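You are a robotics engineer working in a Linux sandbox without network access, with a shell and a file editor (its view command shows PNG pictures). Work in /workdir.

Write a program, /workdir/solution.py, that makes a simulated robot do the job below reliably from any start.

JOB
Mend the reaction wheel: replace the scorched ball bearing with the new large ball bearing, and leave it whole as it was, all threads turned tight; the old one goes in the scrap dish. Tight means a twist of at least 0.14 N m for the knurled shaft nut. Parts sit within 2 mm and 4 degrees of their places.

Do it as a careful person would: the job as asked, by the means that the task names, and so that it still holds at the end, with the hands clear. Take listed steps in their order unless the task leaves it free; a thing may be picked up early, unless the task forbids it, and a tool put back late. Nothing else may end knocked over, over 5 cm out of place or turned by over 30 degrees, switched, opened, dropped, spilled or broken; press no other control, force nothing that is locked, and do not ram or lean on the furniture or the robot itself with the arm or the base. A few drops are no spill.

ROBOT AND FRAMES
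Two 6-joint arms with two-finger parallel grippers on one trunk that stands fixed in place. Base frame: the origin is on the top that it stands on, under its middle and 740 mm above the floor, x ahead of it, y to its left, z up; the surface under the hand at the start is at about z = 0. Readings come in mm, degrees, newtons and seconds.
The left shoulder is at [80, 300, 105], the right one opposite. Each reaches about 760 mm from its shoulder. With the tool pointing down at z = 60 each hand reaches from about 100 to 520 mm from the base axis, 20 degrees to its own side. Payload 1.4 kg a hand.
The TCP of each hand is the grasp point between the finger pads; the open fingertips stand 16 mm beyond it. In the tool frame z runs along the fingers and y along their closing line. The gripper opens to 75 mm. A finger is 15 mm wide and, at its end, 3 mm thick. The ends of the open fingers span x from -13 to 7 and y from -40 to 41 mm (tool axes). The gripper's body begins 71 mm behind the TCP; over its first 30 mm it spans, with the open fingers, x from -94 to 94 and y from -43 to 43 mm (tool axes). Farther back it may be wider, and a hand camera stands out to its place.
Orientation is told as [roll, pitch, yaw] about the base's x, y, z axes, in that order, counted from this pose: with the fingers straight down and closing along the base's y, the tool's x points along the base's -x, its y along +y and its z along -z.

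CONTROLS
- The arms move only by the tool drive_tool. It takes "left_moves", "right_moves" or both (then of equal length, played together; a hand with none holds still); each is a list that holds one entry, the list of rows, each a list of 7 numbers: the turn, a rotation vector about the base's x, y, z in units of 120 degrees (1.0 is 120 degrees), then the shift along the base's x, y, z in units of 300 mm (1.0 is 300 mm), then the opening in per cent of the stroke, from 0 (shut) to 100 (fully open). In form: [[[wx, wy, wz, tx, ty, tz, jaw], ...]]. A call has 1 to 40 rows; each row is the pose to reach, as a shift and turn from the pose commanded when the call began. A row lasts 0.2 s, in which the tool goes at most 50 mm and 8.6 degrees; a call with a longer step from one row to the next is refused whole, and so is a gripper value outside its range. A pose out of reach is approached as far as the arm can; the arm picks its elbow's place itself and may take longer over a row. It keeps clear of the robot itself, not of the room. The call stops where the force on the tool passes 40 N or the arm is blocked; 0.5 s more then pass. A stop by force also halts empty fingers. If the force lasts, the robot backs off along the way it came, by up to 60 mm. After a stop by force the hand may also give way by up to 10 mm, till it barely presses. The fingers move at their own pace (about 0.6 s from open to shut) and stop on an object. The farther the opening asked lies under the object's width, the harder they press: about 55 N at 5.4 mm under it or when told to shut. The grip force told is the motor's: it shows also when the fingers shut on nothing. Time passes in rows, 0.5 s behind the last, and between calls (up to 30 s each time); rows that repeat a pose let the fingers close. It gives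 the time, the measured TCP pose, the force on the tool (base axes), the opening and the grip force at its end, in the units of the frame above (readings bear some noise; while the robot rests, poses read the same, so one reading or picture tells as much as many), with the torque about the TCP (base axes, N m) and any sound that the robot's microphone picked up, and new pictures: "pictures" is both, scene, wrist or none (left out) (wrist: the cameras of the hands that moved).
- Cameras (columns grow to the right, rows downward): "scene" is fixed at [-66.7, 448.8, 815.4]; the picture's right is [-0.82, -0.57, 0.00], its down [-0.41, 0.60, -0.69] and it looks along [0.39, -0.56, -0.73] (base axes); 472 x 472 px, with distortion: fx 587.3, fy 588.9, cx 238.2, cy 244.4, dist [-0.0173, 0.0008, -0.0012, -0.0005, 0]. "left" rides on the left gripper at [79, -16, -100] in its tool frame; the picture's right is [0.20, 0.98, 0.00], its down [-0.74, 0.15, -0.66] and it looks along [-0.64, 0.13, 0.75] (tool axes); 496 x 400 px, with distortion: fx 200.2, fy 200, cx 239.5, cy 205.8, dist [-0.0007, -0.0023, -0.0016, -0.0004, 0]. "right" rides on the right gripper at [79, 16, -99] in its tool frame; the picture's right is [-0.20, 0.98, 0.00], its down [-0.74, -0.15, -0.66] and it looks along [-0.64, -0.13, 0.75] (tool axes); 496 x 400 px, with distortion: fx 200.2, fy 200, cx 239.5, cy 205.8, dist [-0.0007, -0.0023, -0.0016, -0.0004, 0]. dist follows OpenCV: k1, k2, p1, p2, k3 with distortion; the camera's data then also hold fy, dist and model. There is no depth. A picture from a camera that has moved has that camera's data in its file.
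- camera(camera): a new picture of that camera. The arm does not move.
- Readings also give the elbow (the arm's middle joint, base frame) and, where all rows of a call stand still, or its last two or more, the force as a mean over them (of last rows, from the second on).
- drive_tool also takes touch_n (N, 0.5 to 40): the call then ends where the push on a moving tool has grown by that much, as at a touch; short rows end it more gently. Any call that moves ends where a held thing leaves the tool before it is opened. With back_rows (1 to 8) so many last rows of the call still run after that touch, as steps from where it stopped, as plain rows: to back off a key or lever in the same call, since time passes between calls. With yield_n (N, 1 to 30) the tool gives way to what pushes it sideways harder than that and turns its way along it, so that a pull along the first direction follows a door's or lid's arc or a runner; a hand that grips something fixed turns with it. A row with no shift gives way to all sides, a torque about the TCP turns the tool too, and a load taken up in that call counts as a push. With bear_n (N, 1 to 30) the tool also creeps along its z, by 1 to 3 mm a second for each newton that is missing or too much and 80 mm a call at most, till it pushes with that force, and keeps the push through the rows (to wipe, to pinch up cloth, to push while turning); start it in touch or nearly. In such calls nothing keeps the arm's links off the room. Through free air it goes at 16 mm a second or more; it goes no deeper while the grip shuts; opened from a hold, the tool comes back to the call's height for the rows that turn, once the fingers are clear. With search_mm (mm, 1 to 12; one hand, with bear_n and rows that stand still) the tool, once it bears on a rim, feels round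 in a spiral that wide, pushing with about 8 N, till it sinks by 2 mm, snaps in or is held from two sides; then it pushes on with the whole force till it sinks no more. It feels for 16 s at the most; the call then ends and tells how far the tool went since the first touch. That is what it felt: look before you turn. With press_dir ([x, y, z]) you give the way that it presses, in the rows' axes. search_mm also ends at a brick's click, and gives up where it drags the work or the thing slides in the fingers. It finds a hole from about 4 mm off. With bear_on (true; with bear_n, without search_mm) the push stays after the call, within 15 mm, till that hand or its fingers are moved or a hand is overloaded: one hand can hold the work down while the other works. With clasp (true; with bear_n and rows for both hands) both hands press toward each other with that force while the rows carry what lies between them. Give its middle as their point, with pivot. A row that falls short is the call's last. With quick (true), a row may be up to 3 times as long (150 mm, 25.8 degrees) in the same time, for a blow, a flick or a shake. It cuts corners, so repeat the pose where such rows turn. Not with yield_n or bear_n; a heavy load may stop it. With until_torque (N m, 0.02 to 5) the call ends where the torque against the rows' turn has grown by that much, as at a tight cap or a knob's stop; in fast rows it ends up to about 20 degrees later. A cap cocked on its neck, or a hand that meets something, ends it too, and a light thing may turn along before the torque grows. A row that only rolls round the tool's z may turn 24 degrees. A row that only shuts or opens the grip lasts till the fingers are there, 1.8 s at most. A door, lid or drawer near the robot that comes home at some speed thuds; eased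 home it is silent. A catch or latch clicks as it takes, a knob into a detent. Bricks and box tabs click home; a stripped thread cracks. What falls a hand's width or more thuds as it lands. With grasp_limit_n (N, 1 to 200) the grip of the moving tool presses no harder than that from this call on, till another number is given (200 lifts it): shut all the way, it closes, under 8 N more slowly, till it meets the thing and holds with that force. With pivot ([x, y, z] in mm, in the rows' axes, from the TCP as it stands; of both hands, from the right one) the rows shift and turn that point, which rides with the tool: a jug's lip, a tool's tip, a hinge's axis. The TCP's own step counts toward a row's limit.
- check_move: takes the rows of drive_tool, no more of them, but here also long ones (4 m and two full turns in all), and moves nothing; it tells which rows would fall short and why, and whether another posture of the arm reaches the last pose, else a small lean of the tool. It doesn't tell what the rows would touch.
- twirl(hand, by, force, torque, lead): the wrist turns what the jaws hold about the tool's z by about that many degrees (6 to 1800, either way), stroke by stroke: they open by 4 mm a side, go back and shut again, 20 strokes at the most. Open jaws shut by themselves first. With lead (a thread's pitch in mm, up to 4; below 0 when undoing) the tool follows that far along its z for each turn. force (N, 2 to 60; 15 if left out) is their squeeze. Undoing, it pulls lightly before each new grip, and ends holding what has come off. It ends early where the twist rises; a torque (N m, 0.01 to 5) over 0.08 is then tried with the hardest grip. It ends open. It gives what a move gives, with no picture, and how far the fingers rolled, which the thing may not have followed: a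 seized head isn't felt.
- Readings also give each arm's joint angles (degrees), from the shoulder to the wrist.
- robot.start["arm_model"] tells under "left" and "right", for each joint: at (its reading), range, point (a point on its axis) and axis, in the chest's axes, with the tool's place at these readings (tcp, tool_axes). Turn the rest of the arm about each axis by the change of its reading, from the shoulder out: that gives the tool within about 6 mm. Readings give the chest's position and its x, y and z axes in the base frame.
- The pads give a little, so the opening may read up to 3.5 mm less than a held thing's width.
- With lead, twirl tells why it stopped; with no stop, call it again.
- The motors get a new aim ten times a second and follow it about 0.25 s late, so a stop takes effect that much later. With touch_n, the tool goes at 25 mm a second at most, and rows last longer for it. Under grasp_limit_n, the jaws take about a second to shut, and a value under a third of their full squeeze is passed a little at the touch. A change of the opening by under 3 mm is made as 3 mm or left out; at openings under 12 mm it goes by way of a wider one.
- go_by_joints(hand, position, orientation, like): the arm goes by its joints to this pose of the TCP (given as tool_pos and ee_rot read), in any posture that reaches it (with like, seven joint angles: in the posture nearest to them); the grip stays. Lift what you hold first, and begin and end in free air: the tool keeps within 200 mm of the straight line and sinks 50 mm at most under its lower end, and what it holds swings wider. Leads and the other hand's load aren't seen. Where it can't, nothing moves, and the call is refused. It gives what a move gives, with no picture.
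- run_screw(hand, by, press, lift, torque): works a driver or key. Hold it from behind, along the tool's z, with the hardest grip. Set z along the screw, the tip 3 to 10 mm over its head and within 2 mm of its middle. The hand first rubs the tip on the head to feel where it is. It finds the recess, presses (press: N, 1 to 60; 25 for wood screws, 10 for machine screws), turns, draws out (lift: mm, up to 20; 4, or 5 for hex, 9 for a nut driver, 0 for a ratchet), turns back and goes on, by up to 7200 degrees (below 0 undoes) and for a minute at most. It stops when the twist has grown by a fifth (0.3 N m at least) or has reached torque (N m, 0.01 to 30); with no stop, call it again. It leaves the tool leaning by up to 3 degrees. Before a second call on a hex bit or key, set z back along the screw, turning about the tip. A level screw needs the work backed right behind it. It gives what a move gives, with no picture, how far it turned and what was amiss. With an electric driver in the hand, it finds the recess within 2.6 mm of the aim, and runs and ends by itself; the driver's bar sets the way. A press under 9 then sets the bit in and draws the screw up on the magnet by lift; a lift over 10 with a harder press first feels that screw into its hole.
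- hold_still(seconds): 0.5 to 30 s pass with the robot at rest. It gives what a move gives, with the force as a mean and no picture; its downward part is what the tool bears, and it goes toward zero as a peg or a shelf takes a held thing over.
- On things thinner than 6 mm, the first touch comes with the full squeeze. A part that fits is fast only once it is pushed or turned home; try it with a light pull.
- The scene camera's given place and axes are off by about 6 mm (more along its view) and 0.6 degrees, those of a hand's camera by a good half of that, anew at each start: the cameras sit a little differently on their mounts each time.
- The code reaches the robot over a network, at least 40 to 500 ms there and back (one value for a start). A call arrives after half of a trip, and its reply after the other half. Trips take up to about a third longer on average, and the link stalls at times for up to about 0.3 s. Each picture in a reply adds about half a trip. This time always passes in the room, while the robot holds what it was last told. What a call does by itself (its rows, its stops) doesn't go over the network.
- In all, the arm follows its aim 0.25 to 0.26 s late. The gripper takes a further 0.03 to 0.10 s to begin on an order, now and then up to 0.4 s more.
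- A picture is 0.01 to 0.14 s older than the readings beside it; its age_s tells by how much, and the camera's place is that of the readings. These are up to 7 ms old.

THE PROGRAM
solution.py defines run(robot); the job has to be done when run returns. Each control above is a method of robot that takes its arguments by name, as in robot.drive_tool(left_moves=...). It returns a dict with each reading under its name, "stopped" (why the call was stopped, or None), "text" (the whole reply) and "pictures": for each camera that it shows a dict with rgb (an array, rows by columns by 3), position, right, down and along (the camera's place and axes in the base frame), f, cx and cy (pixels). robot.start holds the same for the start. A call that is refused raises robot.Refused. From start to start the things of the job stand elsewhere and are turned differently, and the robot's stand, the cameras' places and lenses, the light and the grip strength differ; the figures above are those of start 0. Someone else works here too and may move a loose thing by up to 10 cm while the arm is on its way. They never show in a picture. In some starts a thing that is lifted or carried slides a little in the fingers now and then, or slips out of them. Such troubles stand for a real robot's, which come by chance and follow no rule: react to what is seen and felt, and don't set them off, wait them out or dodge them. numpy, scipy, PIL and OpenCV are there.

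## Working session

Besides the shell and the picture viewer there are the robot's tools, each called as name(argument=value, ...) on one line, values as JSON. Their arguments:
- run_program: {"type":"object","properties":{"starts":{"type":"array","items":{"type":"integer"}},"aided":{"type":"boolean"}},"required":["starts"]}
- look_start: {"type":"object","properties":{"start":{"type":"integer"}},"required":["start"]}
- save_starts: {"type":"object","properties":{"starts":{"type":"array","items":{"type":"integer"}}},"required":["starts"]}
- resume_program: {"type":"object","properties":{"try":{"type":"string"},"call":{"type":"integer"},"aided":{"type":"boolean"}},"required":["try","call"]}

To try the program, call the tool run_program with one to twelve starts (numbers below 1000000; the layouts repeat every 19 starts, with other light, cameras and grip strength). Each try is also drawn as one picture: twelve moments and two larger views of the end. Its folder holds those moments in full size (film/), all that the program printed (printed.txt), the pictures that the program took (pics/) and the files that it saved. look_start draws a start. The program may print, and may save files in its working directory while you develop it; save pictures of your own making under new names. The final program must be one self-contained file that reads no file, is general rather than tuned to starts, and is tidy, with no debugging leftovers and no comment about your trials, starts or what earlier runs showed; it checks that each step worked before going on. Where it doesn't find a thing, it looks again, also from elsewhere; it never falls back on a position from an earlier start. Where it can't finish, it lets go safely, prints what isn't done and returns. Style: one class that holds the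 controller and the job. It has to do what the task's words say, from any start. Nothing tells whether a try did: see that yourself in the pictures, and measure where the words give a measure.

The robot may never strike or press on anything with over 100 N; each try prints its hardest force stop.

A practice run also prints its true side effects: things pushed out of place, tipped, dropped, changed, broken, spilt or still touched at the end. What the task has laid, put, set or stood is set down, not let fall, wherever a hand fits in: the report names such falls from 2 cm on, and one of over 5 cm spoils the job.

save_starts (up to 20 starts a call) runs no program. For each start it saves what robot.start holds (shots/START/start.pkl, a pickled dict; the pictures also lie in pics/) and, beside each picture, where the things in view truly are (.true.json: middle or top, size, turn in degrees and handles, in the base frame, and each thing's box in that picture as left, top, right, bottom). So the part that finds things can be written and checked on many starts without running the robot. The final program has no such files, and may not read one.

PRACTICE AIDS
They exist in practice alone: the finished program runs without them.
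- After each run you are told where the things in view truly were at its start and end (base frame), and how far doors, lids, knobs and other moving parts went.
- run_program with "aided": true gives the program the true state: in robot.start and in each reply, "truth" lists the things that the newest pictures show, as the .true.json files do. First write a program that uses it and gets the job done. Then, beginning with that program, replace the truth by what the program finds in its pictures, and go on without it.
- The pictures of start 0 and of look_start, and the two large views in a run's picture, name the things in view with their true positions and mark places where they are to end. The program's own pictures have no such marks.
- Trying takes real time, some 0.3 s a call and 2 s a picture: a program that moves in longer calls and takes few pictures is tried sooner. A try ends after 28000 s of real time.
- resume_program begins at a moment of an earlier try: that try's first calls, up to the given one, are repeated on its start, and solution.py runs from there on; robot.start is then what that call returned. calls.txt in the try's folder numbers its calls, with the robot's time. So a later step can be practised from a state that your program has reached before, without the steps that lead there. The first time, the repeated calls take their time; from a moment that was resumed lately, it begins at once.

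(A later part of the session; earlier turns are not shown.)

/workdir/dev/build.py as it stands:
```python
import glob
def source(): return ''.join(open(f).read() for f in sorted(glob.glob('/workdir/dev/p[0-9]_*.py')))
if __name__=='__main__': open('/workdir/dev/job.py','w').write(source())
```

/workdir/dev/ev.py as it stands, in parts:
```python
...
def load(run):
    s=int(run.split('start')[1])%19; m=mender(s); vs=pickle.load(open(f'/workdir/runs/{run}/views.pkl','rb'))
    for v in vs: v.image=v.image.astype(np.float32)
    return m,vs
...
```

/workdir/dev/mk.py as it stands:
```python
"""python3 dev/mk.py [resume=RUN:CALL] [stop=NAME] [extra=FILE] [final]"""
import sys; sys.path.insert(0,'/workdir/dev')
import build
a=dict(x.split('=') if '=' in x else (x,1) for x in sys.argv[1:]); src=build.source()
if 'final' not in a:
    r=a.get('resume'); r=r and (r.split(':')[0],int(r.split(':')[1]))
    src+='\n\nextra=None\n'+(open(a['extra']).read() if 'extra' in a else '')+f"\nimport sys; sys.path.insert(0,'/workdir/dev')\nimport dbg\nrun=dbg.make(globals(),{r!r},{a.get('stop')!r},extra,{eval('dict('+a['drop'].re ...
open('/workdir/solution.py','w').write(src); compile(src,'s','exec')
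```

run_program(starts=[201,206,208,210], aided=true)

```text
start 201: the program ran to its end; ended at 494 s after 211 calls; force stops 0; side effects: none; picture: runs/030_start201/film.png
truly, at the start (base frame, mm): large ball bearing middle [73.0, 106.0, 5.0], turned 106.0 degrees; wheel cover middle [270.0, 180.0, 61.0], turned -90.0 degrees; scrap dish inside top [247.0, -61.0, 4.0], turned -8.0 degrees; leaflet middle [555.0, 79.0, 133.0], turned -95.0 degrees; scrap dish middle [247.0, -61.0, 11.0], turned -8.0 degrees
truly, at the end (base frame, mm): wheel cover middle [270.0, 180.0, 61.0], turned -91.0 degrees; scorched ball bearing middle [248.0, -62.0, 9.0], turned -123.0 degrees; scrap dish inside top [247.0, -61.0, 4.0], turned -8.0 degrees; scrap dish middle [247.0, -61.0, 11.0], turned -8.0 degrees; metal wrist band middle [197.0, -620.0, 30.0], turned -90.0 degrees; wrist band tester test button middle [347.0, -735.0, 83.0], slid to -0.0 (shut 0.0, open 5.0); metal wrist band middle [197.0, -762.0, 30.0], turned -60.0 degrees; leaflet middle [555.0, 79.0, 133.0], turned -95.0 degrees
truly, parts that move: wrist band tester test button slides from 0 (shut) to 5 (open) mm: -0 at the start, -0 to -0 on the way, -0 at the end
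The wheel is mended.
   TRUTH large bal [0 0] z26 tilt0 | wheel cov [0 0] z18 tilt0 | scrap dis [-23 -241] z0 tilt0 | flywheel [0 0] z27 tilt0 | small bal [0 0] z54 tilt0 | knurled s [0 0] z65 tilt0 | scorched  [-22 -242] z4 tilt0

start 206: the program ran to its end; ended at 497 s after 228 calls; force stops 0; side effects: none; picture: runs/030_start206/film.png
truly, at the start (base frame, mm): large ball bearing middle [128.0, 80.0, 5.0], turned 132.0 degrees; wheel cover middle [270.0, 80.0, 61.0], turned -90.0 degrees; scrap dish inside top [291.0, -94.0, 4.0], turned 104.0 degrees; scrap dish middle [291.0, -94.0, 11.0], turned 104.0 degrees; leaflet middle [519.0, -31.0, 133.0], turned -99.0 degrees
truly, at the end (base frame, mm): wheel cover middle [270.0, 80.0, 61.0], turned -89.0 degrees; scorched ball bearing middle [294.0, -93.0, 9.0], turned -104.0 degrees; scrap dish inside top [291.0, -94.0, 4.0], turned 104.0 degrees; scrap dish middle [291.0, -94.0, 11.0], turned 104.0 degrees; leaflet middle [519.0, -31.0, 133.0], turned -99.0 degrees; metal wrist band middle [197.0, -720.0, 30.0], turned -90.0 degrees; wrist band tester test button middle [347.0, -835.0, 83.0], slid to -0.0 (shut 0.0, open 5.0); metal wrist band middle [197.0, -862.0, 30.0], turned -60.0 degrees
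truly, parts that move: wrist band tester test button slides from 0 (shut) to 5 (open) mm: -0 at the start, -0 to -0 on the way, -0 at the end
The wheel is mended.
   TRUTH large bal [0 0] z26 tilt0 | wheel cov [0 0] z18 tilt0 | scrap dis [21 -174] z0 tilt0 | flywheel [0 0] z27 tilt0 | small bal [0 0] z54 tilt0 | knurled s [0 0] z65 tilt0 | scorched  [24 -173] z4 tilt0

start 208: the program ran to its end; ended at 524 s after 224 calls; force stops 0; side effects: none; picture: runs/030_start208/film.png
truly, at the start (base frame, mm): large ball bearing middle [126.0, 196.0, 5.0], turned -130.0 degrees; wheel cover middle [270.0, 180.0, 61.0], turned -90.0 degrees; scrap dish inside top [276.0, -7.0, 4.0], turned 2.0 degrees; leaflet middle [512.0, 130.0, 133.0], turned -78.0 degrees; scrap dish middle [276.0, -7.0, 11.0], turned 2.0 degrees
truly, at the end (base frame, mm): wheel cover middle [270.0, 180.0, 61.0], turned -90.0 degrees; scorched ball bearing middle [277.0, -9.0, 9.0], turned -115.0 degrees; scrap dish inside top [276.0, -7.0, 4.0], turned 2.0 degrees; scrap dish middle [276.0, -7.0, 11.0], turned 2.0 degrees; metal wrist band middle [197.0, -620.0, 30.0], turned -90.0 degrees; leaflet middle [512.0, 130.0, 133.0], turned -78.0 degrees; wrist band tester test button middle [347.0, -735.0, 83.0], slid to -0.0 (shut 0.0, open 5.0); metal wrist band middle [197.0, -762.0, 30.0], turned -60.0 degrees
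truly, parts that move: wrist band tester test button slides from 0 (shut) to 5 (open) mm: -0 at the start, -0 to -0 on the way, -0 at the end
## inspect new bearing 6-12 at [-0 2] est - true [-144 16 5] tilt 0
## inspect new bearing 16-24 at [-146 11] est [-145 12 5] tilt 0 true [-144 16 5] tilt 0
The wheel is mended.
   TRUTH large bal [0 0] z26 tilt0 | wheel cov [0 0] z18 tilt0 | scrap dis [6 -187] z0 tilt0 | flywheel [0 0] z27 tilt0 | small bal [0 0] z54 tilt0 | knurled s [0 0] z65 tilt0 | scorched  [7 -189] z4 tilt0

start 210: the program ran to its end; ended at 448 s after 225 calls; force stops 0; side effects: none; picture: runs/030_start210/film.png
truly, at the start (base frame, mm): large ball bearing middle [108.0, -43.0, 5.0], turned 98.0 degrees; wheel cover middle [170.0, 80.0, 61.0], turned -90.0 degrees; scrap dish inside top [220.0, -210.0, 4.0], turned -90.0 degrees; scrap dish middle [220.0, -210.0, 11.0], turned -90.0 degrees; leaflet middle [474.0, -15.0, 133.0], turned -78.0 degrees
truly, at the end (base frame, mm): wheel cover middle [170.0, 80.0, 61.0], turned -92.0 degrees; scorched ball bearing middle [222.0, -212.0, 9.0], turned -98.0 degrees; scrap dish inside top [220.0, -210.0, 4.0], turned -90.0 degrees; scrap dish middle [220.0, -210.0, 11.0], turned -90.0 degrees; leaflet middle [474.0, -15.0, 133.0], turned -78.0 degrees; metal wrist band middle [97.0, -720.0, 30.0], turned -90.0 degrees
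truly, parts that move: wrist band tester test button slides from 0 (shut) to 5 (open) mm: -0 at the start, -0 to -0 on the way, -0 at the end
The wheel is mended.
   TRUTH large bal [0 0] z26 tilt0 | wheel cov [0 0] z18 tilt0 | scrap dis [50 -290] z0 tilt0 | flywheel [0 0] z27 tilt0 | small bal [0 0] z54 tilt0 | knurled s [0 0] z65 tilt0 | scorched  [52 -292] z4 tilt0
```

```bash
cd /workdir/runs/029_start201; sed -n 96,136p calls.txt | tr '\n' ';'; echo; python3 - <<'E'
import json,glob,cv2,numpy as np
fs=sorted(glob.glob('pics/*_left.png'))
print(len(fs)); print(open(fs[5].replace('.png','.json')).read()[:700])
for f in fs:
    d=json.load(open(f.replace('.png','.json')))
    print(f[5:8],np.round(d['position']),end=' | ')
E
```

```text
96 233.9 s drive_tool;97 237.8 s drive_tool;98 239.0 s drive_tool;99 240.3 s drive_tool;100 241.7 s drive_tool;101 242.9 s drive_tool;102 244.2 s drive_tool;103 245.4 s drive_tool;104 246.6 s drive_tool;105 248.3 s drive_tool;106 249.8 s drive_tool;107 251.2 s drive_tool;108 252.5 s drive_tool;109 253.8 s drive_tool;110 255.0 s drive_tool;111 256.4 s drive_tool;112 257.8 s hold_still;113 260.2 s drive_tool;114 261.6 s drive_tool;115 262.8 s drive_tool;116 264.0 s drive_tool;117 265.2 s drive_tool;118 266.8 s drive_tool;119 268.4 s drive_tool;120 269.9 s drive_tool;121 271.3 s drive_tool;122 272.5 s drive_tool;123 274.5 s drive_tool;124 275.7 s drive_tool;125 277.7 s drive_tool;126 279.1 s drive_tool;127 280.4 s drive_tool;128 281.6 s drive_tool;129 282.9 s drive_tool;130 284.1 s drive_tool;131 285.4 s drive_tool;132 286.4 s drive_tool;133 289.3 s drive_tool;134 290.4 s drive_tool;135 292.0 s drive_tool;136 293.3 s check_move;
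129
{"position": [63.0, 190.9, 280.1], "right": [0.9329, 0.3572, -0.046], "down": [0.2507, -0.5523, 0.7951], "along": [0.2586, -0.7533, -0.6047], "f": 200.2, "cx": 239.5, "cy": 205.8, "fy": 200.0, "dist": [-0.0007, -0.0023, -0.0016, -0.0004, 0], "model": "radial", "age_s": 0.033}
000 [319. 279. 217.] | 002 [162. 335. 279.] | 004 [169. 283. 279.] | 005 [145. 233. 279.] | 006 [107. 201. 282.] | 008 [ 63. 191. 280.] | 009 [186. 214. 222.] | 011 [187. 216. 195.] | 017 [215. 317. 195.] | 021 [215. 316. 208.] | 022 [198. 208. 203.] | 024 [327. 242. 184.] | 025 [328. 240. 185.] | 029 [328. 240. 184.] | 031 [329. 241. 186.] | 035 [328. 240. 186.] | 036 [328. 240. 187.] | 041 [329. 240. 187.] | 045 [328. 241. 188.] | 050 [329. 241. 189.] | 054 [328. 241. 188.] | 056 [328. 241. 190.] | 060 [328. 240. 190.] | 064 [329. 240. 191.] | 068 [328. 241. 192.] | 076 [136. 130. 138.] | 080 [135. 124. 146.] | 081 [197. 205. 199.] | 082 [197. 206. 158.] | 092 [183. 426. 145.] | 096 [182. 426. 163.] | 097 [197. 206. 201.] | 098 [198. 209. 143.] | 100 [197. 207. 142.] | 110 [207.   5. 168.] | 113 [201.  -1. 173.] | 116 [ 22. 162. 150.] | 117 [ 22. 166. 118.] | 118 [ 22. 166. 118.] | 119 [ 22. 166. 118.] | 120 [ 22. 166. 118.] | 121 [ 22. 165. 118.] | 124 [ 19. 160. 132.] | 125 [204. 202. 191.] | 126 [200. 206. 193.] | 127 [197. 206. 196.] | 128 [200. 206. 191.] | 129 [198. 208. 189.] | 130 [198. 207. 189.] | 131 [198. 208. 189.] | 133 [198. 208. 189.] | 145 [201. 208. 191.] | 146 [198. 204. 195.] | 147 [200. 207. 197.] | 149 [201. 207. 236.] | 150 [186. 212. 239.] | 151 [200. 208. 191.] | 152 [198. 205. 199.] | 153 [197. 207. 167.] | 155 [198. 208. 173.] | 167 [197. 207. 202.] | 169 [181. 431. 174.] | 170 [183. 428. 130.] | 171 [185. 429. 133.] | 173 [184. 428. 153.] | 175 [196. 208. 212.] | 176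 [197. 210. 211.] | 177 [197. 209. 212.] | 178 [199. 210. 212.] | 193 [197. 207. 205.] | 194 [198. 207. 202.] | 195 [199. 208. 201.] | 198 [175. 142. 156.] | 199 [173. 145. 123.] | 200 [175. 144. 125.] | 202 [177. 143. 141.] | 203 [194. 208. 204.] | 205 [200. 208. 198.] | 206 [201. 207. 199.] | 207 [201. 207. 198.] | 208 [202. 207. 199.] | 209 [202. 207. 198.] | 210 [202. 205. 202.] | 211 [205. 206. 200.] | 212 [201. 205. 200.] | 213 [202. 207. 200.] | 214 [202. 206. 201.] | 215 [202. 205. 200.] | 216 [197. 206. 206.] | 217 [200. 206. 205.] | 218 [197. 207. 204.] | 220 [199. 208. 202.] | 221 [200. 207. 197.] | 223 [269.  98. 186.] | 224 [270.  96. 184.] | 225 [272.  96. 183.] | 228 [272.  96. 183.] | 232 [272.  95. 183.] | 233 [273.  96. 181.] | 236 [274.  94. 180.] | 238 [272.  98. 180.] | 241 [273.  96. 178.] | 244 [273.  95. 179.] | 248 [272.  96. 178.] | 251 [274.  95. 177.] | 255 [273.  96. 176.] | 259 [274.  95. 175.] | 267 [202. 143. 183.] | 268 [202. 144. 218.] | 270 [230. 318. 231.] | 271 [227. 316. 193.] | 272 [227. 315. 191.] | 273 [226. 316. 190.] | 276 [227. 317. 213.] | 279 [227. 317. 244.] | 280 [186. 213. 246.] | 282 [211. 430. 196.] | 284 [184. 309. 190.] | 286 [273. 231. 187.] | 288 [229. 318. 228.] | 290 [227. 319. 188.] | 292 [227. 319. 205.] | 293 [185. 215. 268.] | 294 [188. 211. 268.] | 295 [193. 205. 217.] | 296 [195. 208. 217.] | 306 [188. 216. 221.] | 308 [194.  -0. 172.] | 310 [188.  17. 243.] | 
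```

```bash
cd /workdir/runs/029_start201; python3 - <<'E'
import cv2,numpy as np
ims=[]
for n in (128,131,133,145,147,150,153,167):
    im=cv2.imread(f'pics/{n:03d}_left.png')[110:330,120:380]
    im=cv2.resize(im,None,fx=1.8,fy=1.8,interpolation=cv2.INTER_CUBIC); cv2.putText(im,str(n),(5,20),0,0.7,(0,255,255),2); ims.append(im)
cv2.imwrite('/tmp/a.png',np.vstack([np.hstack(ims[:4]),np.hstack(ims[4:])]))
E
grep -n "fit the new bearing" -A60 ../030_start201/log.txt | cut -c1-170 | grep -v "reg " | head -50
```

```text
163:== fit the new bearing: checkpoint 90 t=220 bias [-0.06 -0.40 0.49 -0.38 -0.01 0.02] lag [0.32 0.63 0.70 0.42 0.35 0.56] err [-0.2 -0.2 -0.2 -1.3 -2.1 1.1] jig [276.2
164-   TRUTH large bal [-197 -74] z0 tilt0 | wheel cov [31 169] z0 tilt0 | scrap dis [-23 -241] z0 tilt0 | flywheel [-50 324] z0 tilt0 | small bal [-50 324] z27 tilt0 | k
165-   hold new bearing yaw 30 lean -0
166- 92 t226 go [-197.2 -72.2 51.3] miss [0.4 -1.3 2.0 -0.0 -0.0 -0.2] F [0.3 -0.9 0.2] Tz 0.02 w 51.6 
168-     fit new bearing 60 1.00 at [-199.95 -75.52 1.82] tilt [0.1 0.0] moved [-3.3 -2.6 0.5 0.0 0.1] sd [0.23 0.22 0.47 0.28 0.28]
169-     fit new bearing 60 1.00 at [-199.92 -75.54 1.77] tilt [0.1 0.0] moved [-0.7 0.7 1.8 -0.0 0.1] sd [0.23 0.22 0.47 0.28 0.28]
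170- 93 t228 go [-200.5 -74.7 19.3] miss [0.2 -0.8 -0.8 -0.3 -0.1 -0.0] F [1.0 1.0 5.0] Tz 0.12 w 51.3 
172-     fit new bearing 60 1.00 at [-200.49 -75.20 1.86] tilt [0.2 -0.0] moved [-0.3 0.1 0.0 0.0 0.1] sd [0.22 0.22 0.36 0.27 0.27]
173- 94 t229 go [-201.0 -74.4 18.9] miss [-0.2 -2.0 -1.5 -0.3 -0.1 -0.2] F [1.3 -0.8 6.5] Tz 0.06 w 51.6 
175-     fit new bearing 60 1.00 at [-201.14 -74.69 2.40] tilt [0.3 -0.0] moved [-0.6 0.4 0.5 0.0 0.1] sd [0.22 0.22 0.36 0.27 0.27]
176- 95 t230 go [-201.7 -73.9 19.4] miss [-0.4 -2.0 -1.3 -0.4 -0.2 -0.3] F [2.1 -0.4 7.5] Tz 0.10 w 51.3 
178-     fit new bearing 60 1.00 at [-201.56 -74.16 2.85] tilt [0.4 -0.0] moved [-0.4 0.4 0.5 0.0 0.1] sd [0.21 0.22 0.36 0.27 0.27]
179- 96 t232 go [-202.1 -73.3 19.9] miss [0.0 -1.9 -1.5 -0.4 -0.1 -0.1] F [3.0 2.0 9.2] Tz 0.07 w 51.3 
181-     fit new bearing 60 1.00 at [-202.21 -73.31 3.41] tilt [0.5 -0.1] moved [-0.5 0.8 0.6 0.0 0.1] sd [0.22 0.22 0.36 0.27 0.27]
182- 97 jaw 0 -> 31.0 50.7 moved [-0.2 -1.2 -0.4 -0.3 0.0 -0.0]
183- 98 t235 go [-202.7 -71.7 39.5] miss [-0.2 2.0 1.1 0.7 0.1 -0.0] F [1.1 -0.3 -2.1] Tz -0.02 w 30.7 
185-     fit new bearing 55 1.00 at [-202.23 -75.54 20.19] tilt [0.8 0.9] moved [0.5 -0.1 -0.1 0.0 0.3] sd [0.35 0.37 0.53 0.58 0.57]
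186-     fit new bearing 55 1.00 at [-202.15 -75.63 20.05] tilt [0.7 1.0] moved [-0.0 0.7 0.7 -0.1 0.2] sd [0.40 0.41 0.59 0.64 0.63]
187- 99 t239 go [-1.8 1.0 101.2] miss [-3.3 1.8 2.9 0.1 1.0 0.2] F [0.0 0.3 1.0] Tz 0.04 w 30.7 
189-     fit new bearing 55 1.00 at [6.81 -3.43 79.24] tilt [-1.3 0.1] moved [0.0 -0.0 -0.1 0.1 0.2] sd [0.37 0.16 0.40 0.49 0.45]
190-     fit new bearing 55 0.98 at [8.01 -3.83 77.97] tilt [-2.4 0.5] moved [-2.3 1.5 2.3 2.7 4.3] sd [0.57 0.23 0.60 0.67 0.68]
191- 100 t240 go [-1.8 1.1 98.3] miss [-2.1 0.3 0.7 0.0 0.4 -0.1] F [2.2 -1.3 -0.5] Tz 0.01 w 30.7 
193-     fit new bearing 54 0.98 at [2.22 -1.17 78.78] tilt [-0.3 0.2] moved [-0.0 -0.0 0.0 -0.1 0.1] sd [0.36 0.16 0.40 0.50 0.45]
194-     fit new bearing 55 0.98 at [3.28 -1.56 77.64] tilt [-1.2 0.8] moved [-2.4 1.5 2.7 2.3 4.3] sd [0.56 0.23 0.61 0.69 0.68]
195- 101 t241 go [-1.8 1.1 98.3] miss [-0.7 0.2 -0.2 0.2 0.2 0.0] F [2.0 -0.3 -0.7] Tz 0.01 w 30.7 
197-     fit new bearing 55 1.00 at [0.80 -0.47 80.22] tilt [-0.2 0.2] moved [-0.1 0.0 0.2 -0.0 0.0] sd [0.36 0.16 0.41 0.49 0.45]
198-     fit new bearing 55 0.98 at [1.80 -0.83 79.12] tilt [-1.1 0.7] moved [-2.5 1.6 2.8 2.5 4.3] sd [0.57 0.23 0.62 0.67 0.68]
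199- 102 t243 go [-1.7 1.1 85.1] miss [-1.3 1.6 1.9 0.3 0.3 0.2] F [0.3 0.3 1.5] Tz -0.05 w 30.7 
201-     fit new bearing 51 0.93 at [0.75 -1.17 65.46] tilt [-0.0 0.2] moved [0.0 -0.0 -0.1 0.0 0.3] sd [0.36 0.16 0.40 0.49 0.45]
202-     fit new bearing 55 0.98 at [1.99 -1.56 64.10] tilt [-1.2 0.6] moved [-2.2 1.5 2.4 2.6 4.3] sd [0.59 0.23 0.64 0.68 0.69]
203- 103 t244 go [-1.8 1.1 85.2] miss [0.9 0.2 -0.3 0.2 0.0 0.1] F [0.9 0.6 -0.3] Tz -0.02 w 30.7 
205-     fit new bearing 54 0.98 at [-0.54 -0.50 67.15] tilt [-0.2 0.2] moved [-0.0 -0.0 0.1 -0.1 -0.1] sd [0.36 0.16 0.40 0.49 0.45]
206-     fit new bearing 55 0.98 at [0.66 -0.93 65.85] tilt [-1.4 0.7] moved [-2.2 1.5 2.5 2.4 3.9] sd [0.57 0.24 0.61 0.68 0.67]
207- 104 t246 go [-1.8 1.1 71.3] miss [-0.4 1.1 -5.3 0.3 0.3 0.0] F [0.7 -2.2 8.5] Tz -0.02 w 30.7 {'push': -0.0}
208- 105 t247 go [-1.8 1.1 64.6] miss [-0.7 0.4 -9.4 0.4 0.4 -0.1] F [0.6 -1.6 11.6] Tz 0.03 w 30.7 {'push': -0.0}
209- 106 t248 go [-1.8 1.1 70.0] miss [-0.6 0.7 -3.7 0.4 0.4 -0.1] F [-0.4 0.0 11.6] Tz 0.04 w 30.7 {'push': -7.1000000000000005}
210- 107 t250 go [-1.8 1.1 69.7] miss [-0.4 1.8 3.5 0.1 -0.0 0.2] F [-0.5 0.8 13.0] Tz 0.01 w 30.7 {'push': -13.8}
211- 108 t251 go [-1.8 1.1 54.2] miss [-0.8 1.4 4.5 0.2 0.0 -0.0] F [0.1 -0.4 12.1] Tz 0.01 w 30.7 {'push': -13.8}
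212- 109 t252 go [-1.8 1.1 43.1] miss [-1.1 1.6 0.1 0.2 0.0 -0.0] F [1.1 -1.4 18.3] Tz 0.01 w 30.7 {'push': -13.8}
213- 110 t254 go [-1.8 1.1 43.1] miss [-0.9 1.5 -0.1 0.2 0.0 -0.0] F [1.2 -1.4 13.2] Tz -0.01 w 30.7 {'push': -13.8}
214- 111 t255 go [-1.8 1.1 43.1] miss [-1.1 1.6 0.2 0.2 0.0 -0.0] F [0.6 -1.0 19.5] Tz -0.02 w 30.7 {'push': -20.5}
215- 112 t256 go [-1.8 1.1 43.1] miss [-0.1 1.5 1.0 0.5 0.1 -0.0] F [-0.1 -1.3 24.8] Tz -0.03 w 30.7 {'push': -27.2}
216- 113 t257 go [-1.8 1.1 43.1] miss [-0.4 1.7 3.2 0.3 -0.4 -0.1] F [-2.1 0.4 29.6] Tz -0.02 w 30.7 {'push': -33.9}
217- 114 t260 go [-1.8 1.1 39.9] miss [-0.8 1.0 -3.5 0.6 0.4 -0.1] F [1.3 -1.5 1.9] Tz -0.03 w 30.7 
218- 115 jaw 44 -> 43.8 0.2 moved [0.5 0.0 -0.1 0.0 -0.1 0.0]
219- 116 t263 go [-0.9 0.5 101.0] miss [-0.1 -0.1 0.8 0.3 0.5 -0.2] F [-0.9 -1.1 -1.5] Tz 0.04 w 47.8 
221-     fit new bearing 49 0.82 at [-0.04 -0.14 26.57] tilt [-0.3 -0.2] moved [-0.0 -0.1 1.0 0.2 -0.3] sd [0.26 0.17 0.46 0.80 0.74]
222-     shaft height new bearing 0.57
223-== fit the flywheel: checkpoint 116 t=263 bias [0.11 0.20 -0.27 -0.09 -0.06 -0.05] lag [0.48 0.61 0.67 0.60 0.39 0.58] err [-0.3 -0.0 -0.3 -1.5 -2.2 1.2] jig [276.8 1
```

View /tmp/a.png

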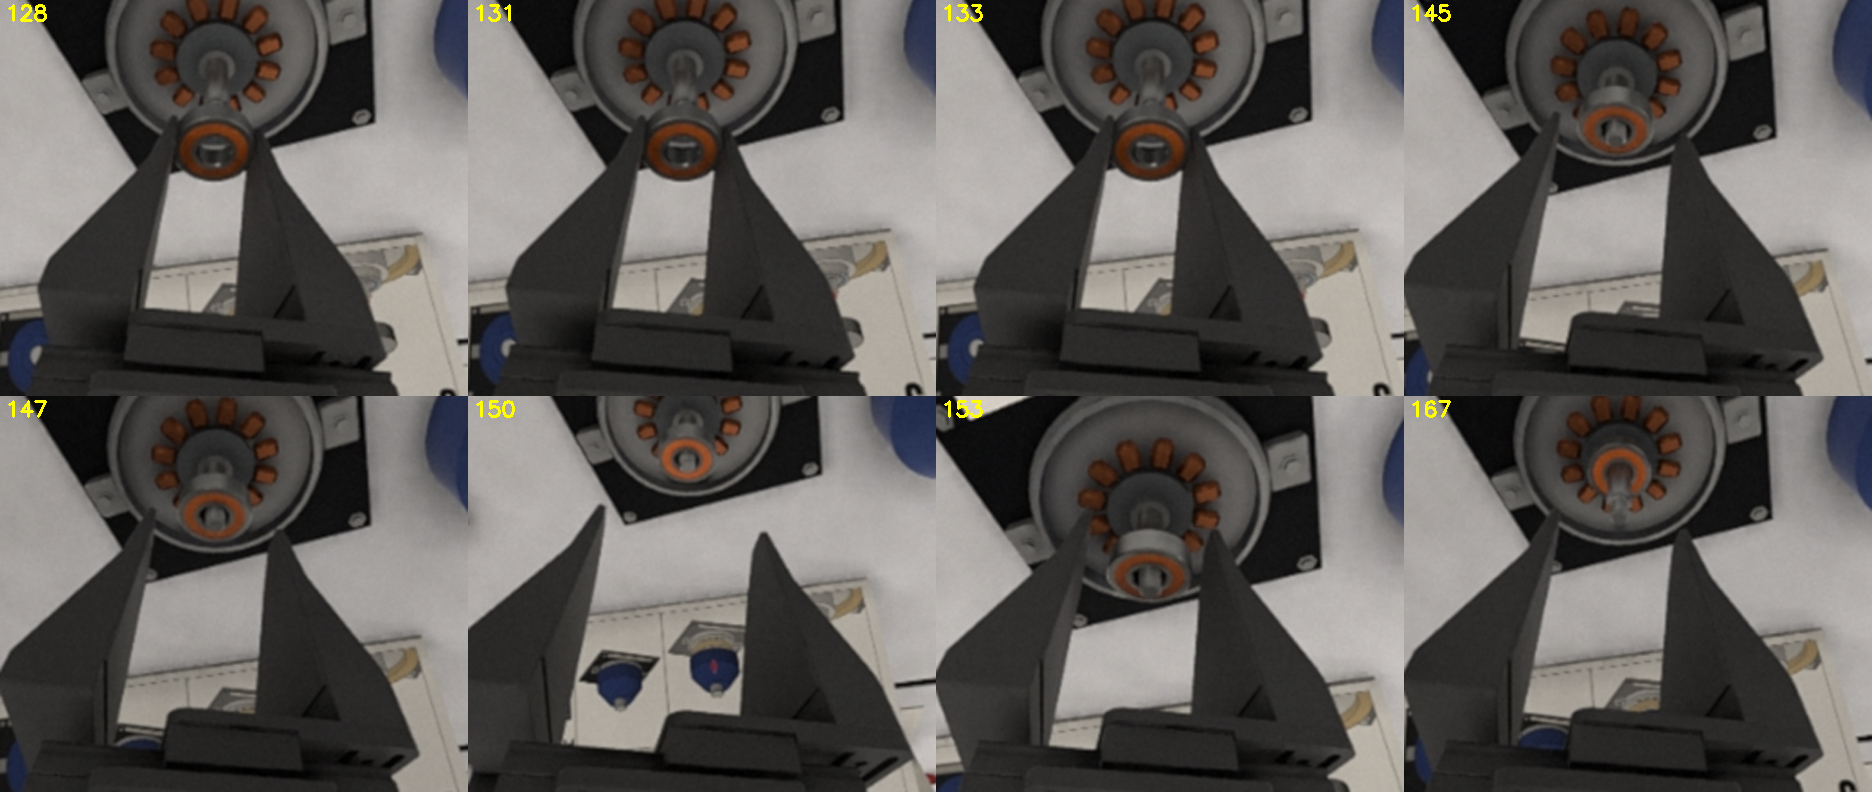

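```bash
cd /workdir/dev; python3 mk.py drop=cover:0.4,flywheel:0.45,old:0.5,new:0.5,nut:0.35,max:3,rows:30,salt:11
```

```text
(no output)
```

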